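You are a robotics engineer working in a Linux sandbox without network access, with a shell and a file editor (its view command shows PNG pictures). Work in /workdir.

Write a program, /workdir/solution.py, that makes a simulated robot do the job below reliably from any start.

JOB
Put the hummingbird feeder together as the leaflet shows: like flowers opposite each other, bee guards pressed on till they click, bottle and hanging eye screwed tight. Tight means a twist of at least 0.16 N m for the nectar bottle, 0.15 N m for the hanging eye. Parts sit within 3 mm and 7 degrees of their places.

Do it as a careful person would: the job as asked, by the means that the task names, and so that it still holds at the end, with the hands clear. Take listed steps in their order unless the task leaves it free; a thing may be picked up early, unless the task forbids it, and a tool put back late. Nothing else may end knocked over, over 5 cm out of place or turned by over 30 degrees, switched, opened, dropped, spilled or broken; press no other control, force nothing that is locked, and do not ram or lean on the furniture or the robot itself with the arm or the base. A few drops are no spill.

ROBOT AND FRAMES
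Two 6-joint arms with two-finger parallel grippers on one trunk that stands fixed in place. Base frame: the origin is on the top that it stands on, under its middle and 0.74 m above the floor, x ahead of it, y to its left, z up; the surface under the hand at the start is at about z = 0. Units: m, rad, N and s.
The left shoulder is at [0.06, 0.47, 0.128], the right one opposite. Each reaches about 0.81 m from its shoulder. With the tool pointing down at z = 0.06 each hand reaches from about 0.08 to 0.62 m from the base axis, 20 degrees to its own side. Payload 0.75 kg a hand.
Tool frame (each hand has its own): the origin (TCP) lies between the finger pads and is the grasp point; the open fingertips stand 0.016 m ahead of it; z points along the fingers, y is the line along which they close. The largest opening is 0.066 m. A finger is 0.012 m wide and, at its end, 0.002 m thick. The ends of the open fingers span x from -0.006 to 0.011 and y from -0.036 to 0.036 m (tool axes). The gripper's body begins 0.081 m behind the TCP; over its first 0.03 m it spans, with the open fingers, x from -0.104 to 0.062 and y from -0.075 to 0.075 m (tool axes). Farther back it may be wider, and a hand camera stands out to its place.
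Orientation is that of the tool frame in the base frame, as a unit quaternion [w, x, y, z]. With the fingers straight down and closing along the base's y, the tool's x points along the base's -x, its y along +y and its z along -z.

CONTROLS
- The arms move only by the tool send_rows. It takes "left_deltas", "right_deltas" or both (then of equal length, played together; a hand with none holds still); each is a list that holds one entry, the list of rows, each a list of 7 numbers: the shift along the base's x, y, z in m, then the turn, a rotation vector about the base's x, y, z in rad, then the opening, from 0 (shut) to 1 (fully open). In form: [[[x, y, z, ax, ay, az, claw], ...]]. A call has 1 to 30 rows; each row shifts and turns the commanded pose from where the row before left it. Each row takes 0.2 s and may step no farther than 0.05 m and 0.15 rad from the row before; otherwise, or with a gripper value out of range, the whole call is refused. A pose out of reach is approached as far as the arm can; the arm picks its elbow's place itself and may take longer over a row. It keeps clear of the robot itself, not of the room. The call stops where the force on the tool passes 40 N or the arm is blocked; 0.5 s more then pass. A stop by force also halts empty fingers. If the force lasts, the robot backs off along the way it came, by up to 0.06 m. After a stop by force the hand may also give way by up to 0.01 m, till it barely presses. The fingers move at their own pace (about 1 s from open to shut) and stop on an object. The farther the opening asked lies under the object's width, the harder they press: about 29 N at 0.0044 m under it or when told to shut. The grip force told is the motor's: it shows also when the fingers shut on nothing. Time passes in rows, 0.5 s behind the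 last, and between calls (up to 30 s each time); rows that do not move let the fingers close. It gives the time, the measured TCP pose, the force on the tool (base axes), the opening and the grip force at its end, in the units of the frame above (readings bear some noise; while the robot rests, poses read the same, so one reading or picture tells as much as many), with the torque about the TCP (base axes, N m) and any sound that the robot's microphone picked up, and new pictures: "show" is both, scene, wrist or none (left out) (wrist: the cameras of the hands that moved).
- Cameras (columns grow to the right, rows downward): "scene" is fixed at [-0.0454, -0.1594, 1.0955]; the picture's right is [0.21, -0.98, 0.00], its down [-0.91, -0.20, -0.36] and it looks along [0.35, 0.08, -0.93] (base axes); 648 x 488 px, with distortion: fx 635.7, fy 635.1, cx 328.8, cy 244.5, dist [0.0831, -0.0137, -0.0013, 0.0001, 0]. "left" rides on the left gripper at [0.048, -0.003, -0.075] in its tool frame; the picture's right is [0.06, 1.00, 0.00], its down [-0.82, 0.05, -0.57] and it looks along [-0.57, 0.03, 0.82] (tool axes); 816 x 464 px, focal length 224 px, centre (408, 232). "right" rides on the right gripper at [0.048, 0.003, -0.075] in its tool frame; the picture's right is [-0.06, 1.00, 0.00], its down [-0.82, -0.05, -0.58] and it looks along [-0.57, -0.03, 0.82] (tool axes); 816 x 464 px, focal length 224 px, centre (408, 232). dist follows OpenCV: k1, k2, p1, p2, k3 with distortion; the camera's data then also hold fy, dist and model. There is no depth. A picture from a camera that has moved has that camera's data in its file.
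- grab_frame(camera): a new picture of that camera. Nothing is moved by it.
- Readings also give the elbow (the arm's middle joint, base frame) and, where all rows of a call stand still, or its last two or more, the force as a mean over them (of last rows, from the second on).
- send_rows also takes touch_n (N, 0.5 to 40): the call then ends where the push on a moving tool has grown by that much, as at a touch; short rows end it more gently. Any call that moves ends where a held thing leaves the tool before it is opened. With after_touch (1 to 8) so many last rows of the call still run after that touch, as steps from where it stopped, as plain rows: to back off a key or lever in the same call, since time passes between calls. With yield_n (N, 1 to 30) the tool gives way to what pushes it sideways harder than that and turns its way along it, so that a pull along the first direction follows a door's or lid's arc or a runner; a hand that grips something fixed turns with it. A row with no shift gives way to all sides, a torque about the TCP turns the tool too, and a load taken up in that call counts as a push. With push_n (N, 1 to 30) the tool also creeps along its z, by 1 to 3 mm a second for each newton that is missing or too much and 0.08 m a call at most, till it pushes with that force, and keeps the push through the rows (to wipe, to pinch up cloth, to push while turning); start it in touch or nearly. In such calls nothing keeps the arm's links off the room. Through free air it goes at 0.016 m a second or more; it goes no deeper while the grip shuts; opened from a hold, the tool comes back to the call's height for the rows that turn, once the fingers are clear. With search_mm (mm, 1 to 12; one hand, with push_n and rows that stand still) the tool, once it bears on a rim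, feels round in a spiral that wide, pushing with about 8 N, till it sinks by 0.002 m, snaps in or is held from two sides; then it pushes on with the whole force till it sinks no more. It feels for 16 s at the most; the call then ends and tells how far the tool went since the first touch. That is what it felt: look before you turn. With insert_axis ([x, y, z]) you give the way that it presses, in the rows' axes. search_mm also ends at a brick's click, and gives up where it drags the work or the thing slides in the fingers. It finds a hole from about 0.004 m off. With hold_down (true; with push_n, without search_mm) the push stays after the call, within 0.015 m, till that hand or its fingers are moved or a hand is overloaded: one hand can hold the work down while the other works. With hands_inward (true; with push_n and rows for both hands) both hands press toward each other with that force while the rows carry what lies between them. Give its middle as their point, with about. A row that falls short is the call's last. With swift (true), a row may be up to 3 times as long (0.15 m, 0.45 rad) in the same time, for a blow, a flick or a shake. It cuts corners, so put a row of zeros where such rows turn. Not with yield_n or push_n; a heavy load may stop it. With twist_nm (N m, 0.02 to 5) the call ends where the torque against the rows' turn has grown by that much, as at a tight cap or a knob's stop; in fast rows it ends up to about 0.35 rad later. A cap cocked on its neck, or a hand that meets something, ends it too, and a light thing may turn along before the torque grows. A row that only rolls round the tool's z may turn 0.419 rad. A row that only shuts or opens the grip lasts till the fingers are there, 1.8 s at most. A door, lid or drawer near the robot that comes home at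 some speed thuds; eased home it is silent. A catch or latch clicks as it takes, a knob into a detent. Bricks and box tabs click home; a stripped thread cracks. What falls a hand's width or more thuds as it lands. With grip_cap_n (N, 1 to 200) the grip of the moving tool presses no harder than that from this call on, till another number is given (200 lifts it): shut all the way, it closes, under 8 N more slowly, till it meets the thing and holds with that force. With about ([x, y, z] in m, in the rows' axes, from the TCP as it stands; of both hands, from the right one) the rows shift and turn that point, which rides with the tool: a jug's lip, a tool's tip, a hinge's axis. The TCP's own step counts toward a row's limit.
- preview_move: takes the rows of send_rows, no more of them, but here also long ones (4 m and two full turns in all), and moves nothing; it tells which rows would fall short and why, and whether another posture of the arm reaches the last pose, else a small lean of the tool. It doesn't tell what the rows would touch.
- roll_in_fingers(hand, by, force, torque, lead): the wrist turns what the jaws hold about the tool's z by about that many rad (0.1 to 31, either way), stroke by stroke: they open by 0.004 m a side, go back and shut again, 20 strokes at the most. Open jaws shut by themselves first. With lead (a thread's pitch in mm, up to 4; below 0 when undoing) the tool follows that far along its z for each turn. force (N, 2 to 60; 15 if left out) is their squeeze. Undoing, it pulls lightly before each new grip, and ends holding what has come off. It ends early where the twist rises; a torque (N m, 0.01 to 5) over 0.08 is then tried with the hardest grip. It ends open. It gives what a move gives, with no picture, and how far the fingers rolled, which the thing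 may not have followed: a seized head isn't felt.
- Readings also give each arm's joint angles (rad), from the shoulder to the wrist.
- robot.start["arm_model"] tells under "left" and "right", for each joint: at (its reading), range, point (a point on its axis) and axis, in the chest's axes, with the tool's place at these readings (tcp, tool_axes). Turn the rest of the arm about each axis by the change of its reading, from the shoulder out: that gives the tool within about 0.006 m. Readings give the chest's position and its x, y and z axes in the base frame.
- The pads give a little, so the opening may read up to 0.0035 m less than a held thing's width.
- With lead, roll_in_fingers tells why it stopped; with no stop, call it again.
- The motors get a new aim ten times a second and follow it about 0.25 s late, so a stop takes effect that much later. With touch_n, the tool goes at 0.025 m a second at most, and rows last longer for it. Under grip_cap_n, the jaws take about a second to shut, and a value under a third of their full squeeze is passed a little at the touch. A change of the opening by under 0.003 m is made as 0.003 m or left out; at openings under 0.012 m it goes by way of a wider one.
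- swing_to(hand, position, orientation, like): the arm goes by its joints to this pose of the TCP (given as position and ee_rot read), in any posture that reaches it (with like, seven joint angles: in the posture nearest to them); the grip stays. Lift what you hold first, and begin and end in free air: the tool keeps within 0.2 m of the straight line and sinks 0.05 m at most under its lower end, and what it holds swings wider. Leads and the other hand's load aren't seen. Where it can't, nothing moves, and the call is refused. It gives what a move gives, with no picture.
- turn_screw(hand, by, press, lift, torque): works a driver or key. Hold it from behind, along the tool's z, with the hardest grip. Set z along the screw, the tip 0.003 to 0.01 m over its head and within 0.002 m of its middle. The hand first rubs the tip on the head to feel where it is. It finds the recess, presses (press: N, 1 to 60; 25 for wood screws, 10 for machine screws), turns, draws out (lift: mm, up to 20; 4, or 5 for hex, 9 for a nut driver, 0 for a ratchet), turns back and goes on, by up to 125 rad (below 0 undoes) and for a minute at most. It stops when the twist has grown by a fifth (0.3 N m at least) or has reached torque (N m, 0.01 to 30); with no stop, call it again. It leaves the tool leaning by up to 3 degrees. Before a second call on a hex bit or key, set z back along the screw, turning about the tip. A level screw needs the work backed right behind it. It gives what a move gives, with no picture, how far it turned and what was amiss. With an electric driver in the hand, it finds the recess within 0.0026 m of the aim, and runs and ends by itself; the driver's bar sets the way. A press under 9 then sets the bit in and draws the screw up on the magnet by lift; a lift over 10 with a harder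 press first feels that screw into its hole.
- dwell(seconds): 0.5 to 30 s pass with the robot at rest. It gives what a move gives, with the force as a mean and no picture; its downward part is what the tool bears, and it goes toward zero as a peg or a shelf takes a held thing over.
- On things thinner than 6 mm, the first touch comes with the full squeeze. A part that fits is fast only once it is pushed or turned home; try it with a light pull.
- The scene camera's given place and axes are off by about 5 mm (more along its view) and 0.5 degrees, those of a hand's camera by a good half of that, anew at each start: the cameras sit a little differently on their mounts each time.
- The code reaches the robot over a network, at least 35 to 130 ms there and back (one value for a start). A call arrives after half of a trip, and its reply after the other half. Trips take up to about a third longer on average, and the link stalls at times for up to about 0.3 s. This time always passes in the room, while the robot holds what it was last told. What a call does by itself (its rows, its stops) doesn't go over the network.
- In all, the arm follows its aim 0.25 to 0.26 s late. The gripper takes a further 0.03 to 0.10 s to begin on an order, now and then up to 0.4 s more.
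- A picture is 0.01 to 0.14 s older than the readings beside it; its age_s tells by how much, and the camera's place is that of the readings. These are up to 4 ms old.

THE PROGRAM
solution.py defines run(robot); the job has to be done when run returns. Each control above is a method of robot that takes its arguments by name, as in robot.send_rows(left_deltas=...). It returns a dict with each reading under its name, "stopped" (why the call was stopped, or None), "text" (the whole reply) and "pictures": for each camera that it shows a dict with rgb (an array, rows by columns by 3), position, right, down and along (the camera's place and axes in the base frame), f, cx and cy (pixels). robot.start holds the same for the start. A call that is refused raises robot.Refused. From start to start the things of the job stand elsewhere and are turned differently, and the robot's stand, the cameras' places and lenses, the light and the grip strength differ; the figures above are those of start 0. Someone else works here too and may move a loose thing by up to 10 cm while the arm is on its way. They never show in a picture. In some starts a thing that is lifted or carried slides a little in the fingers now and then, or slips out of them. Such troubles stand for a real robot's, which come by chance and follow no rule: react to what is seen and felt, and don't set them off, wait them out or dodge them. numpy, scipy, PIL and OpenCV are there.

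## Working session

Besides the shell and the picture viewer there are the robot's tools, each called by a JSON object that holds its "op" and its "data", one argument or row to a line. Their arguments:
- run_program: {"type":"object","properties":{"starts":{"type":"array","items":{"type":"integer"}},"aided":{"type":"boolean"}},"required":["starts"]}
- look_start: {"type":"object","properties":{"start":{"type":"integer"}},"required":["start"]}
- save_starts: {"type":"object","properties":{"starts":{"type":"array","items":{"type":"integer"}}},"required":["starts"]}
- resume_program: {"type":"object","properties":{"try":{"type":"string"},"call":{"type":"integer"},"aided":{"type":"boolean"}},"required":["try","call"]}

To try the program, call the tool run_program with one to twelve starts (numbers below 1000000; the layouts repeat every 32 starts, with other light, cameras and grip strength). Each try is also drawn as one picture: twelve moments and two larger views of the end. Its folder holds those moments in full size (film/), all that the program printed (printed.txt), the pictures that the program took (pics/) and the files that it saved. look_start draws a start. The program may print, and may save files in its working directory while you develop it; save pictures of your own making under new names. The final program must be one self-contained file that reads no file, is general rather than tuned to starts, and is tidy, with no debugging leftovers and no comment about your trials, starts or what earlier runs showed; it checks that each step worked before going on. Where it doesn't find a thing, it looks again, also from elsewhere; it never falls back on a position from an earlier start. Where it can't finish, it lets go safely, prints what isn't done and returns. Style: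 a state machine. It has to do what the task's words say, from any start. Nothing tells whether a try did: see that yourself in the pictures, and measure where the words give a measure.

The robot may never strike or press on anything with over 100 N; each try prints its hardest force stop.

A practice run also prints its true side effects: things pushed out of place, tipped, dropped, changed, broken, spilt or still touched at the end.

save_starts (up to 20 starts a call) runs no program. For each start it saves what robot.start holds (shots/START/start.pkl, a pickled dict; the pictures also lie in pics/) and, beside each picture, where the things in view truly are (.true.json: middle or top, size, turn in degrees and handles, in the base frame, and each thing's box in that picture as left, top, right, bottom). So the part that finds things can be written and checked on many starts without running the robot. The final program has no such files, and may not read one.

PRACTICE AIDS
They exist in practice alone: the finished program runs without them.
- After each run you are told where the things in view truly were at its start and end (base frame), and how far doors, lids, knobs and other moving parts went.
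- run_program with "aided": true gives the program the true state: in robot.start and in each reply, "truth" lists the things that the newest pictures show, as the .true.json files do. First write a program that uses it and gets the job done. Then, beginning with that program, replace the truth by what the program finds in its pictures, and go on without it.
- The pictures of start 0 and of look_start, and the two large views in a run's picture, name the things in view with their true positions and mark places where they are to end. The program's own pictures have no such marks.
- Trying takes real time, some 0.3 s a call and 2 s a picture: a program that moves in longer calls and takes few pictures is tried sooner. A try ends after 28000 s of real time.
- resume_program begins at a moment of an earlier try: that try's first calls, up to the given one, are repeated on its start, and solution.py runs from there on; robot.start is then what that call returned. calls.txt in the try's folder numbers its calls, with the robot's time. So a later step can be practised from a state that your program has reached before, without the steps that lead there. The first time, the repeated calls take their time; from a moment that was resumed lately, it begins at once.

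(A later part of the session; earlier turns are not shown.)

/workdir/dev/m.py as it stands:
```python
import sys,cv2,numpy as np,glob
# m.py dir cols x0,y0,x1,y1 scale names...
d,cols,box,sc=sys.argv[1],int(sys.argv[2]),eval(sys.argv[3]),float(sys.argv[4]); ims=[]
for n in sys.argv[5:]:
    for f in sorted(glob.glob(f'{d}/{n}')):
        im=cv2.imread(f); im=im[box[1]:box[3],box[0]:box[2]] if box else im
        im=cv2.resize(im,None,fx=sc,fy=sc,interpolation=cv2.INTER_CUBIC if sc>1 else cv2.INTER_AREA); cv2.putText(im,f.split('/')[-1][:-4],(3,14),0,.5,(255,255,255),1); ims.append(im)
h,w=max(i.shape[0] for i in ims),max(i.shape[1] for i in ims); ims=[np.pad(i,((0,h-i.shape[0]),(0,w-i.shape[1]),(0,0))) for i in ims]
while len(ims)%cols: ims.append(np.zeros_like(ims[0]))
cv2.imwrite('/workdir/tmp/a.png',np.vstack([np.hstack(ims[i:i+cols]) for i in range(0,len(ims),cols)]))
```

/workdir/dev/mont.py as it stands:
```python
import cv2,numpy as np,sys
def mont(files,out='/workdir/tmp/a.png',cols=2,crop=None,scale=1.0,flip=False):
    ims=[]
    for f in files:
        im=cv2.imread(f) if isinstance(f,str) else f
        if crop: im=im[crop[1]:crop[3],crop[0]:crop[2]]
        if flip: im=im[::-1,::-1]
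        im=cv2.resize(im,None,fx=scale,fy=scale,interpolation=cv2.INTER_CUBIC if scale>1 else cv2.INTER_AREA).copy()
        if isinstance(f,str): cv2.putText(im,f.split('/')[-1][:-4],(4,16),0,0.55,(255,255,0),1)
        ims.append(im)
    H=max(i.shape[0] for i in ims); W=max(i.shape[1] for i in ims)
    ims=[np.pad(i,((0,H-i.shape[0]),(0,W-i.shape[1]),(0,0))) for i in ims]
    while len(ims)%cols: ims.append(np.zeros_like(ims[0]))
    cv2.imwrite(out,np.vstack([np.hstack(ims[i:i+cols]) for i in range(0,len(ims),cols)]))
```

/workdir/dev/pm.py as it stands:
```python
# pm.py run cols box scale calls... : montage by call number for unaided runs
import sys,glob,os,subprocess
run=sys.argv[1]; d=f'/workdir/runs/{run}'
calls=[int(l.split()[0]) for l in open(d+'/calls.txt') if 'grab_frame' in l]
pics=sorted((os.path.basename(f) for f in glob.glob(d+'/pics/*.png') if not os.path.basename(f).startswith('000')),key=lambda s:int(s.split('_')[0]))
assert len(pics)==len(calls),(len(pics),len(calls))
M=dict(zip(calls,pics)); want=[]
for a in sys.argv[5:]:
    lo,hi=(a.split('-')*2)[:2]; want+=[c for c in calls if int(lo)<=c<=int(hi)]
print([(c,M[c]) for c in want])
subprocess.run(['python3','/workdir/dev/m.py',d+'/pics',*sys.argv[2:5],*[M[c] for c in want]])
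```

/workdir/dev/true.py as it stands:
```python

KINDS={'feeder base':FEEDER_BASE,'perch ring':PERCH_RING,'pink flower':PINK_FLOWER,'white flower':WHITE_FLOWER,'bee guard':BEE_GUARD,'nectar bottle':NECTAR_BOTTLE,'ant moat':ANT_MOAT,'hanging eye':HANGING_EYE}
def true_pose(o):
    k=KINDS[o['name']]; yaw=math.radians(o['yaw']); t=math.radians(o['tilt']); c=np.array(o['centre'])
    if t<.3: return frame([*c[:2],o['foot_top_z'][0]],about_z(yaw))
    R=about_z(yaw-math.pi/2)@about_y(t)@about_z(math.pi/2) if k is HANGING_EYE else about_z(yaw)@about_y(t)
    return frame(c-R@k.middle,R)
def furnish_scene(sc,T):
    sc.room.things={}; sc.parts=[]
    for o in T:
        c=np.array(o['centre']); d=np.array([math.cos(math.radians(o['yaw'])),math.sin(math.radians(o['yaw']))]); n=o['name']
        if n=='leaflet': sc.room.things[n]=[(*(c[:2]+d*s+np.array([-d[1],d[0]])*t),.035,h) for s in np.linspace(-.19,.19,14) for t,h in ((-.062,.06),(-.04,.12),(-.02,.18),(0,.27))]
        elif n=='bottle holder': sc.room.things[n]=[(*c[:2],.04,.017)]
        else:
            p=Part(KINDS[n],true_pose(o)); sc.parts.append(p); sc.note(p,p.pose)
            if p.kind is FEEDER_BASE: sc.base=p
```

View /workdir/tmp/a.png

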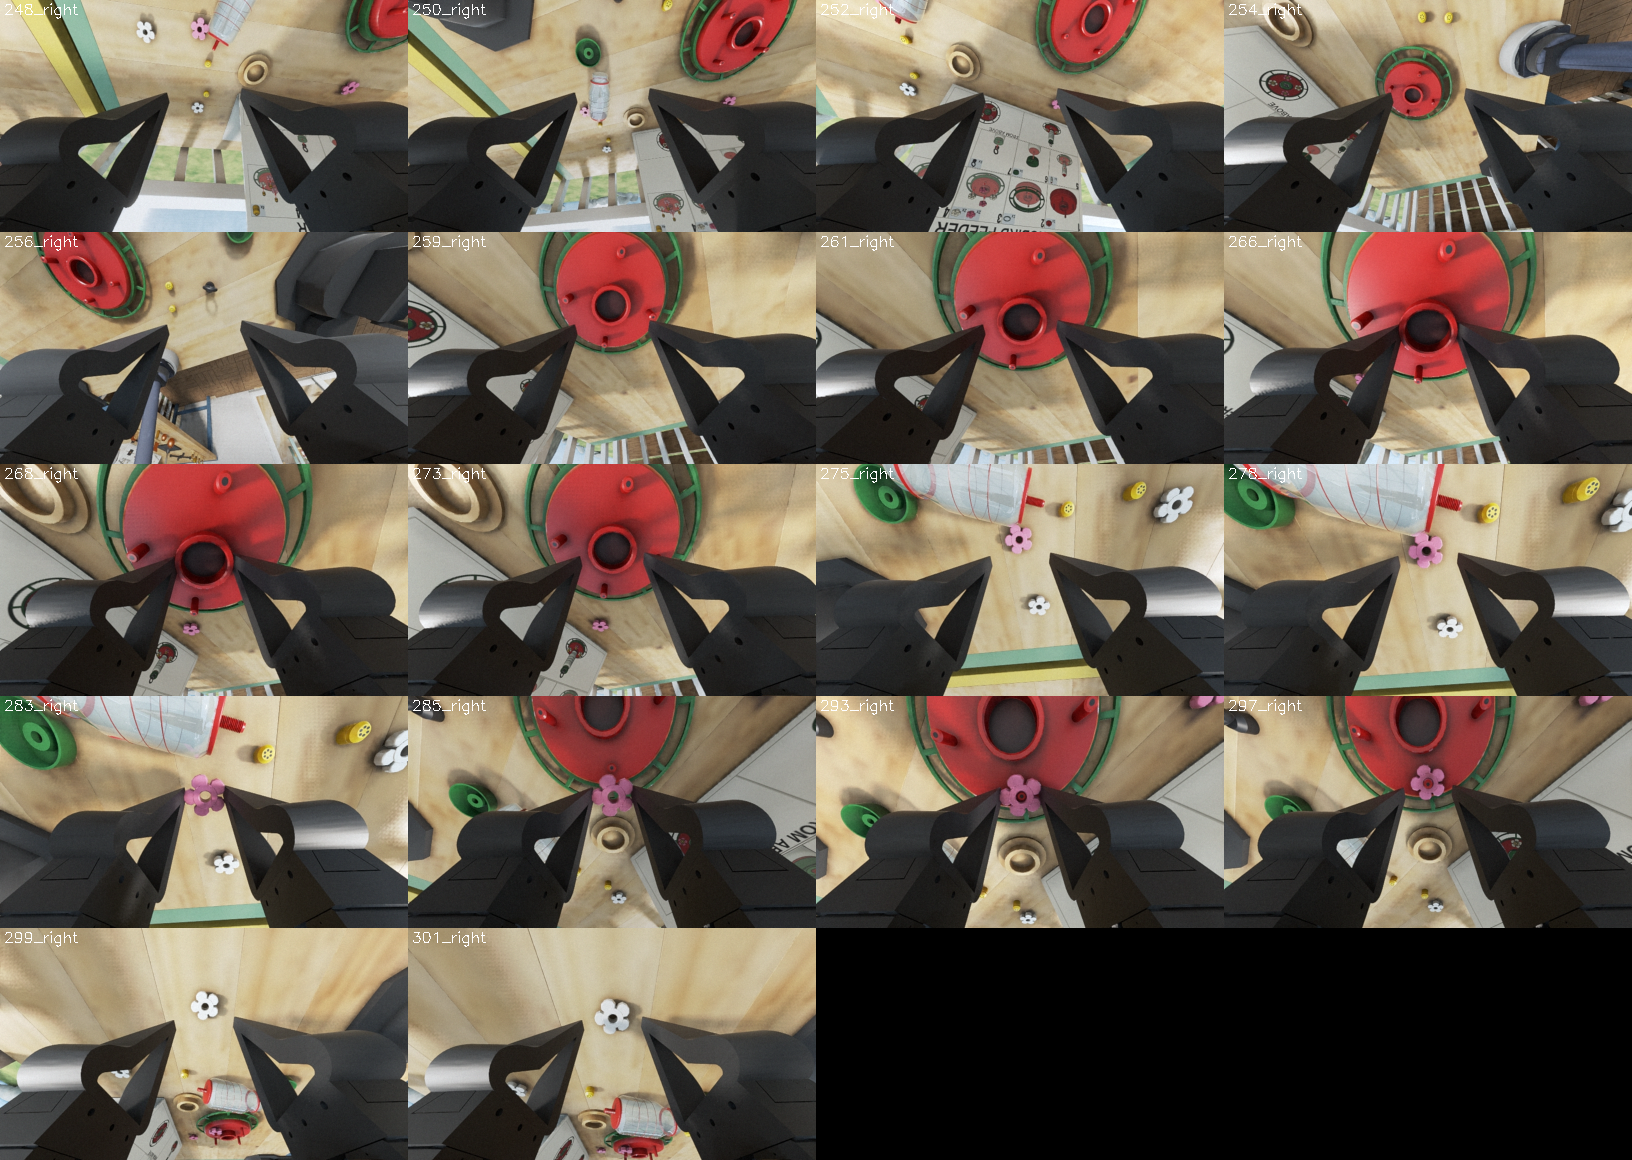

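```bash
cd /workdir && python3 dev/pm.py 036_start245 8 "(258,0,558,300)" 0.66 420-640 | cut -c1-2500
```

```text
[(420, '467_left.png'), (423, '470_right.png'), (425, '472_right.png'), (427, '474_right.png'), (429, '477_right.png'), (431, '479_right.png'), (433, '481_right.png'), (436, '484_right.png'), (448, '497_left.png'), (450, '499_left.png'), (452, '501_left.png'), (454, '503_left.png'), (456, '505_left.png'), (458, '507_left.png'), (461, '510_right.png'), (463, '512_right.png'), (465, '514_right.png'), (467, '516_right.png'), (469, '518_right.png'), (471, '520_right.png'), (474, '524_right.png'), (481, '531_left.png'), (483, '533_left.png'), (485, '535_left.png'), (487, '537_left.png'), (489, '539_left.png'), (491, '541_left.png'), (494, '544_right.png'), (496, '546_right.png'), (498, '548_right.png'), (500, '551_right.png'), (502, '553_right.png'), (504, '555_right.png'), (506, '557_right.png'), (508, '559_right.png'), (510, '561_right.png'), (512, '563_right.png'), (514, '565_right.png'), (516, '567_right.png'), (518, '569_right.png'), (520, '571_right.png'), (526, '578_left.png'), (528, '580_left.png'), (530, '582_left.png'), (532, '584_left.png'), (534, '586_left.png'), (536, '588_left.png'), (539, '591_right.png'), (541, '593_right.png'), (543, '595_right.png'), (545, '597_right.png'), (547, '599_right.png'), (549, '601_right.png'), (551, '604_right.png'), (553, '606_right.png'), (555, '608_right.png'), (557, '610_right.png'), (559, '612_right.png'), (561, '614_right.png'), (563, '616_right.png'), (565, '618_right.png'), (567, '620_right.png'), (570, '623_left.png'), (572, '625_left.png'), (574, '627_left.png'), (577, '631_right.png'), (579, '633_right.png'), (581, '635_right.png'), (583, '637_right.png'), (585, '639_right.png'), (587, '641_right.png'), (593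, '647_right.png'), (595, '649_right.png'), (598, '652_right.png'), (601, '655_right.png'), (604, '659_right.png'), (613, '668_right.png'), (615, '670_right.png'), (620, '675_right.png'), (622, '677_right.png'), (629, '684_right.png'), (632, '687_right.png'), (635, '690_right.png')]
```

View /workdir/tmp/a.png

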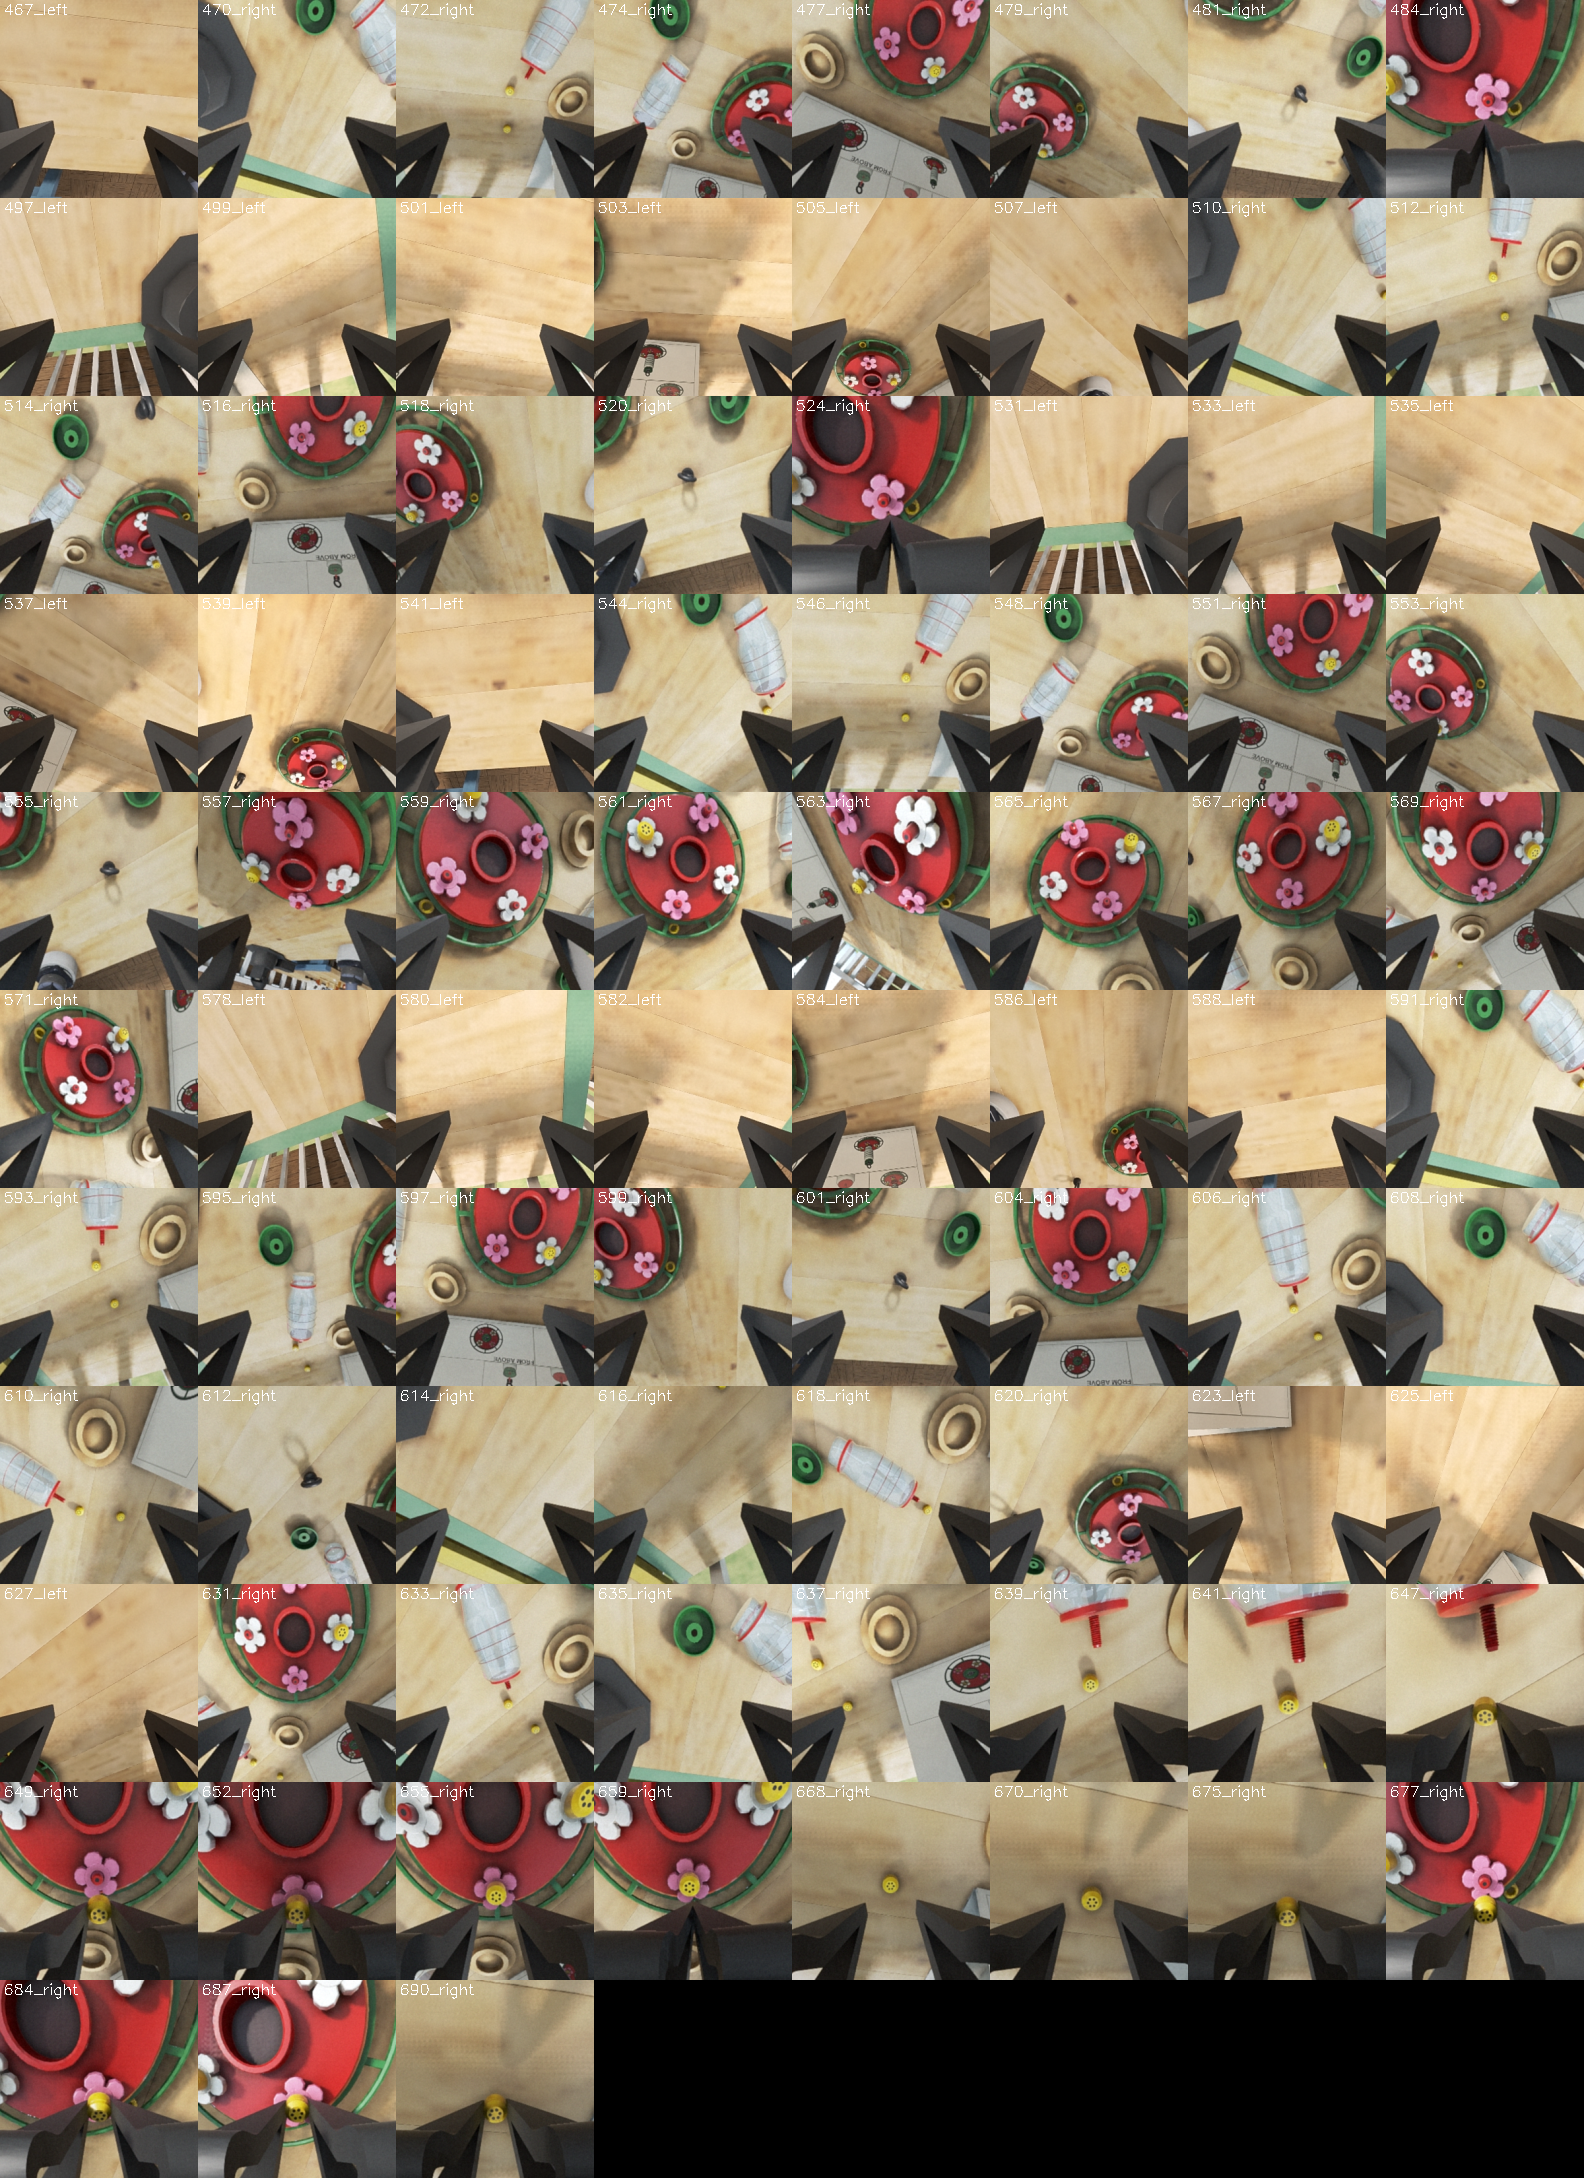

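```bash
cd /workdir && python3 dev/pm.py 036_start245 6 "(328,90,488,250)" 1.7 368-408 620-640 | cut -c1-1500; sed -n 368,408p runs/036_start245/calls.txt | tr '\n' ';'
```

```text
[(368, '413_right.png'), (375, '420_right.png'), (378, '423_right.png'), (386, '432_right.png'), (389, '435_right.png'), (399, '445_right.png'), (402, '448_right.png'), (404, '450_right.png'), (620, '675_right.png'), (622, '677_right.png'), (629, '684_right.png'), (632, '687_right.png'), (635, '690_right.png')]
368 624.7 s grab_frame;369 627.3 s send_rows;370 629.7 s send_rows;371 631.5 s send_rows;372 632.6 s send_rows;373 633.6 s send_rows;374 634.7 s send_rows;375 634.8 s grab_frame;376 636.3 s send_rows;377 637.1 s send_rows;378 637.3 s grab_frame;379 639.8 s send_rows;380 642.2 s send_rows;381 644.5 s send_rows;382 646.5 s send_rows;383 647.6 s send_rows;384 648.6 s send_rows;385 649.7 s send_rows;386 649.8 s grab_frame;387 651.5 s send_rows;388 652.5 s send_rows;389 652.6 s grab_frame;390 655.1 s send_rows;391 657.5 s send_rows;392 659.7 s send_rows;393 662.0 s send_rows;394 664.2 s send_rows;395 666.5 s send_rows;396 668.5 s send_rows;397 669.5 s send_rows;398 670.6 s send_rows;399 670.8 s grab_frame;400 671.9 s send_rows;401 673.3 s send_rows;402 673.5 s grab_frame;403 674.8 s send_rows;404 675.0 s grab_frame;405 676.0 s send_rows;406 676.9 s send_rows;407 678.0 s send_rows;408 682.2 s send_rows;
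```

View /workdir/tmp/a.png

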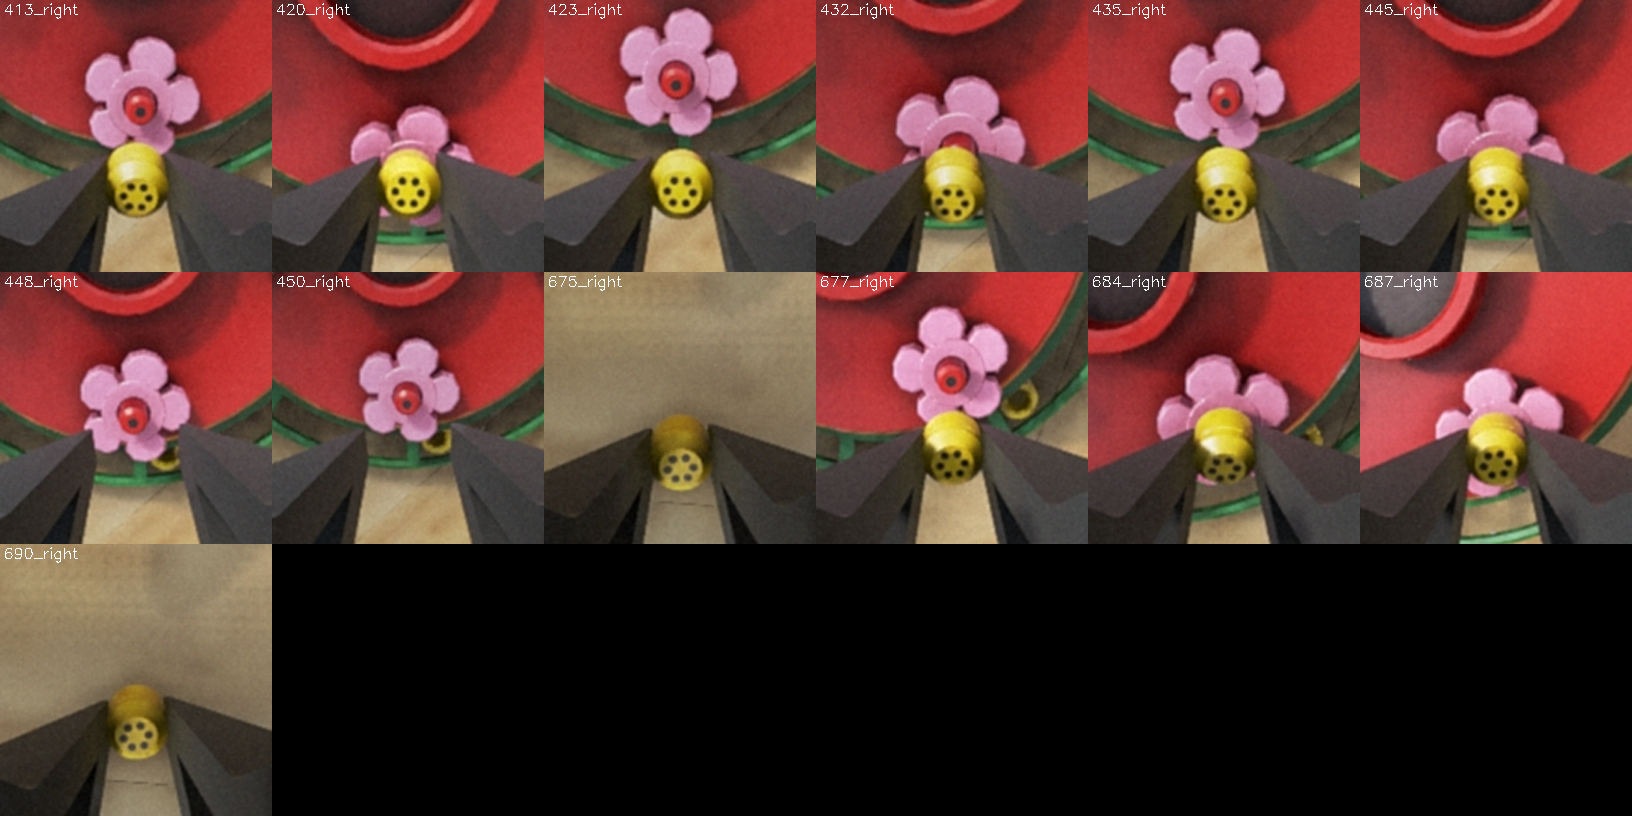

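```bash
cd /workdir && grep -n "def fit_holes" -A32 src/20_vision* | cut -d- -f2- ; grep -n -i "guard\|sieve" src/30_parts* src/32_kinds* | cut -c1-200; grep -n "class Grip" -A45 src/32_kinds* | cut -d- -f2-; cat dev/lib.py; grep -n "def descend" -A28 src/40_arm* | cut -d- -f2-
```

```text
src/30_parts.py:9:RING_SEAT, FLOWER_SEAT, GUARD_REST, GUARD_SEAT = 0.012, 0.034, 0.048, 0.046
src/30_parts.py:43:GUARD = Shape("yellow", [turned((7.85, 0), (7.85, 10.9), (4.2, 14.5), count=24)], [circle(0.0049, 0.0, count=16)])
src/30_parts.py:44:SIEVE = Shape("yellow", [], [circle(0.0008, 0.0145, hole, 6) for hole in circle(0.00265, 0, count=6)])
src/32_kinds.py:63:BEE_GUARD = Kind("bee guard", 4, GUARD, [(0, 7.85), (11, 7.85), (14.5, 4.2)], Grip(15.7, 40, [7], 5), slack=0.28)
src/32_kinds.py:70:LOOSE_KINDS = (PERCH_RING, NECTAR_BOTTLE, ANT_MOAT, PINK_FLOWER, WHITE_FLOWER, BEE_GUARD, HANGING_EYE)
src/32_kinds.py:71:ON_SPOUTS = (PINK_FLOWER, WHITE_FLOWER, BEE_GUARD)
src/32_kinds.py:72:STEPS = [(PERCH_RING,), (PINK_FLOWER, WHITE_FLOWER), (BEE_GUARD,), (NECTAR_BOTTLE,), (ANT_MOAT,), (HANGING_EYE,)]
src/32_kinds.py:75:         HANGING_EYE: [UP * (EYE_SEAT + 0.004)], BEE_GUARD: [spout + UP * GUARD_REST for spout in SPOUTS],
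10:class Grip:
    """Where the pads take a part (mm): its width there, the heights on it, and how far behind the fingertips."""

    def __init__(self, width, force, heights, depth, spins=None, aside=0.0, on_axis=False):
        self.width, self.force, self.spins = width * MM, force, spins
        self.spots = [np.array([0.0, y, z]) * MM for z in heights for y in sorted({aside, -aside})]
        self.pad = TIP * [not on_axis, 0, 1] - UP * depth * MM
        self.opening = min(self.width + 0.018, FULL_OPENING)

    def grasps(self, pose, lean):
        """Poses of the hand in the part's axes that close level."""
        spins = every(24, heading(pose[2, :2])) if self.spins is None else self.spins
        return [frame(about_z(spin) @ spot, hand_axes(spin, lean)) @ frame(-self.pad)
                for spot in self.spots for spin in spins if abs(pose[2, :3] @ about_z(spin)[:, 1]) < 0.2]


class Kind:
    """A sort of part: its looks and grips, upright and lying, and the room it takes (discs of height and radius, mm).

    It may be let go at a tilt of up to slack and still stand; from its head it is turned to the tilt halfway.
    """

    def __init__(self, name, count, shape, discs, grip, lying_grip=None, lying_shape=None, studs=(),
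                 slack=0.0, halfway=1.53):
        self.name, self.count, self.shape, self.grip = name, count, shape, grip
        self.slack, self.halfway = slack, halfway
        self.lying_shape, self.lying_grip = lying_shape or shape, lying_grip or grip
        self.discs = np.array([[0, 0, z * MM, r * MM] for z, r in discs] + list(studs))
        self.radius, self.middle = self.discs[:, 3].max(), UP * self.discs[:, 2].max() / 2
        self.hull = np.vstack([circle(r, z, (x, y), 8 if r < 0.05 else 16) for x, y, z, r in self.discs])
        rims = [circle(r, z, (x, y)) for x, y, z, r in self.discs if r > 0.02 or z == 0]
        self.skin = np.vstack(self.lying_shape.solids + rims)

    def shape_at(self, pose):
        return self.shape if pose[2, 2] > 0.9 else self.lying_shape

    def cylinders(self, pose):
        lean = norm(pose[:2, 2])
        return [(x, y, radius, z + radius * lean)
                for (x, y, z), radius in zip(carry(pose, self.discs[:, :3]), self.discs[:, 3])]

    def resting(self, place, axes):
        """The pose with these axes that touches the table, with the part's middle over place."""
        return frame([*(place[:2] - axes[:2] @ self.middle), -(self.skin @ axes[2]).min()], axes)


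import glob,pickle,json,sys
sys.path.insert(0,'/workdir/dev')
from mont import mont
for _f in sorted(glob.glob('/workdir/src/[0-8]*.py')): exec(compile(open(_f).read(),_f,'exec'))
np.set_printoptions(precision=4, suppress=True, linewidth=200)
from scipy.optimize import least_squares
def campose(p): return frame(p['position'],Rotation.from_matrix(np.array([p['right'],p['down'],p['along']]).T).as_matrix())
def toolpose(r,h):
    w,x,y,z=r[h+'_ee_rot']; return frame(r[h+'_position'],Rotation.from_quat([x,y,z,w]).as_matrix())
def draw(view,items,scale=2,pad=25,box=None):
    im=cv2.resize(np.clip(view.rgb,0,255).astype(np.uint8)[:,:,::-1],None,fx=scale,fy=scale,interpolation=cv2.INTER_CUBIC); U=[]
    for shape,pose in items:
        P,n,r=view.contour(shape,pose); u=view.project(carry(pose,P)); U.append(u)
        for w in u: cv2.circle(im,tuple(np.round((w+.5)*scale*8-4).astype(int)),5,(255,255,0),-1,cv2.LINE_AA,3)
    U=np.vstack(U)
    if box is None:
        if not len(U): return im[:50,:50]
        box=np.r_[np.maximum(U.min(0)-pad,0),U.max(0)+pad]
    b=(np.array(box)*scale).astype(int); return im[b[1]:b[3],b[0]:b[2]]
def sq(im,n=380):
    s=n/max(im.shape[:2]); return cv2.resize(im,None,fx=s,fy=s,interpolation=cv2.INTER_AREA if s<1 else cv2.INTER_CUBIC)
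def refine_shape(make,s0,free,views,poses,doubt,reaches=(4,3,2,2),sig=3.0):
    """views with poses; optimise shape params (mm). Correspondences by nearest model vertex pairs."""
    s=dict(s0)
    for reach in reaches:
        sh=make(s); H=np.zeros((len(free),)*2); g=np.zeros(len(free))
        for i,v in enumerate(views):
            f=fit(v,sh,poses[i],doubt,(reach,2)); poses[i]=f.pose
            if not f.good(0.4): continue
            P,n,r=v.contour(sh,f.pose); u=v.project(carry(f.pose,P)); o,ok=v.edges(sh.colour,u,n,r,reach)
            P,n,u,o=P[ok],n[ok],u[ok],o[ok]
            allv=np.vstack(list(sh.solids)+list(sh.holes)); k=np.argmin(((P[:,None]-allv[None])**2).sum(-1),1)
            J=[]
            for nm in free:
                s2=make(dict(s,**{nm:s[nm]+0.01})); d=(np.vstack(list(s2.solids)+list(s2.holes))-allv)[k]
                J.append(np.sum((v.project(carry(f.pose,P+d))-u)*n,1)/0.01)
            mv=[np.broadcast_to(a,P.shape) for a in np.eye(3)]+[np.cross(a,P) for a in np.eye(3)]
            Jp=np.stack([np.sum((v.project(carry(f.pose,P+1e-5*m))-u)*n,1)/1e-5 for m in mv],1); J=np.stack(J,1)
            w=1/(1+(o/(reach/2))**2)**2
            A=np.linalg.inv(Jp.T@(Jp*w[:,None])+np.diag(1/np.square(doubt))); Bm=J.T@(Jp*w[:,None])
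            H+=J.T@(J*w[:,None])-Bm@A@Bm.T; g+=J.T@(w*o)-Bm@A@(Jp.T@(w*o))
        d=np.linalg.solve(H+np.eye(len(free))/sig**2,g+np.array([s0[n]-s[n] for n in free])/sig**2)
        for nm,x in zip(free,d): s[nm]+=x
    sd=np.sqrt(np.diag(np.linalg.inv(H+np.eye(len(free))/sig**2)))
    print({n:'%.2f+-%.2f'%(s[n],e) for n,e in zip(free,sd)})
    return s
exec(open('/workdir/dev/true.py').read())
class FakeRobot:
    def __init__(s,k): s.start=pickle.load(open(f'/workdir/shots/{k}/start.pkl','rb'))
def true_things(k):
    T=[]
    for c in ('scene','left','right'):
        for o in json.load(open(f'/workdir/shots/{k}/pics/000_{c}.true.json'))['things']:
            if not any(p['name']==o['name'] and p['centre']==o['centre'] for p in T): T.append(o)
    return T
def offline(k):
    sc=Scene(FakeRobot(k)); furnish_scene(sc,true_things(k)); return sc,Handling(sc)
from PIL import Image
def load_run(run):
    k=int(run.split('start')[1])%32; d=pickle.load(open(f'/workdir/runs/{run}/rec.pkl','rb')); sc=Scene(FakeRobot(k))
    for a in sc.arms:
        if a.side in d['CAL']: a.zero,a.seat=d['CAL'][a.side]; a.calibrated=True
    names=sorted((f for f in glob.glob(f'/workdir/runs/{run}/pics/*.png') if not f.split('/')[-1].startswith('000')),key=lambda f:int(f.split('/')[-1].split('_')[0]))
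    files=dict(zip(sorted(d['SHOTS']),names)); assert len(names)==len(d['SHOTS']),(len(names),len(d['SHOTS']))
    def shot(n):
        s=d['SHOTS'][n]; return Shot(sc.left if s['side']=='left' else sc.right,dict(rgb=np.array(Image.open(files[n]).convert('RGB')),f=s['f'],cx=s['cx'],cy=s['cy']),s['q'],s['w'])
    return sc,d,shot
265:    def descend(self, pose, step, slack=0.001, give=0.007):
        """Goes straight down to the pose; where the tool is held up, the command ends about give beyond it."""
        self.must(self.line(pose, step), free=False)
        for extra in np.arange(0.0, give, 0.002):
            if not slack < self.pose[2, 3] - pose[2, 3] < give - extra:
                break
            nudge = SHOULDER * 0.001 / self.drops(self.joints)[1]
            self.must([self.aim + nudge, self.aim + 2 * nudge], free=False)

    def settle(self, pose, within=0.0007, tries=6, back=UP * 0.012, point=(0, 0, 0)):
        """Backs off and comes up again, each joint from the same side, till a point in the hand lands at the pose."""
        goal = self.solve(pose)
        run = goal - self.solve(shifted(pose, back))
        way = np.where(run < -0.001, -1.0, 1.0)
        run = way * np.maximum(np.abs(run), 0.012)
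        for attempt in range(tries):
            aims = [self.led(goal - run, -way)] * 2 + [self.led(goal - run * k / 5, way) for k in range(5, -1, -1)]
            self.must(self.through(aims), free=False)
            for j in range(6):
                self.learn_lead(j, way[j], 0.5 if attempt else 0.9)
            miss = carry(self.pose, point) - carry(pose, point)
            along = miss @ unit(back)
            if norm(miss - along * unit(back)) < within and abs(along) < 0.002:
                break

    def bearing(self, q, push):
        """The command that leaves the joints at q while the tool presses down with this force."""
        aim = np.where(SHOULDER * push > 0, self.led(q, SHOULDER), self.slack(q))
        return aim + push * self.drops(q) / STIFFNESS
```

```bash
cd /workdir; cat dev/build.sh; ls src dev runs | head -120 | tr '\n' ' '
```

```text
#!/bin/bash
cd /workdir; cat src/[0-8]*.py dev/true.py dev/aid.py dev/$1.py > solution.py; python3 -c "import ast;ast.parse(open('solution.py').read())"
dev: aid.py b1.py b2.py ba.py ba2.py bh.py bt.py build.sh bz.py c1.py cb.py cb2.py d1.py d2.py d3.py dry.py dry2.sh e1.py e10.py e11.py e12.py e13.py e14.py e15.py e2.py e3.py e4.py e5.py e6.py e7.py e8.py e9.py ed.py ev.py ey.py ey2.py ey3.py fb.py fl.py fl2.py fl3.py full.py fv.py fv2.py g.py g1.py g2.py g3.py g4.py g5.py g6.py gh.py gh2.py gh3.py gh4.py gh5.py gh6.py gs.py hd.py hg.py ih.py ins.py k1.py lb.py lb2.py ld.py lib.py m.py mont.py p1.py p2.py plot.py pm.py q.py q2.py q3.py q4.py q5.py sl.py sp.py sp2.py sp3.py st.py st0.py st2.py sv.py sv2.py sv3.py t.py t1.py tr.sh true.py ts.py v1.py xlib.py  runs: 002_start1 004_start0 005_start0 006_start27 006_start4 006_start7 007_start4 008_start1 008_start15 009_start15 010_start1 010_start15 011_start1 011_start15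 012_start15 013_start11 013_start27 014_start11 014_start27 015_start27 015_start7 016_start7 
```

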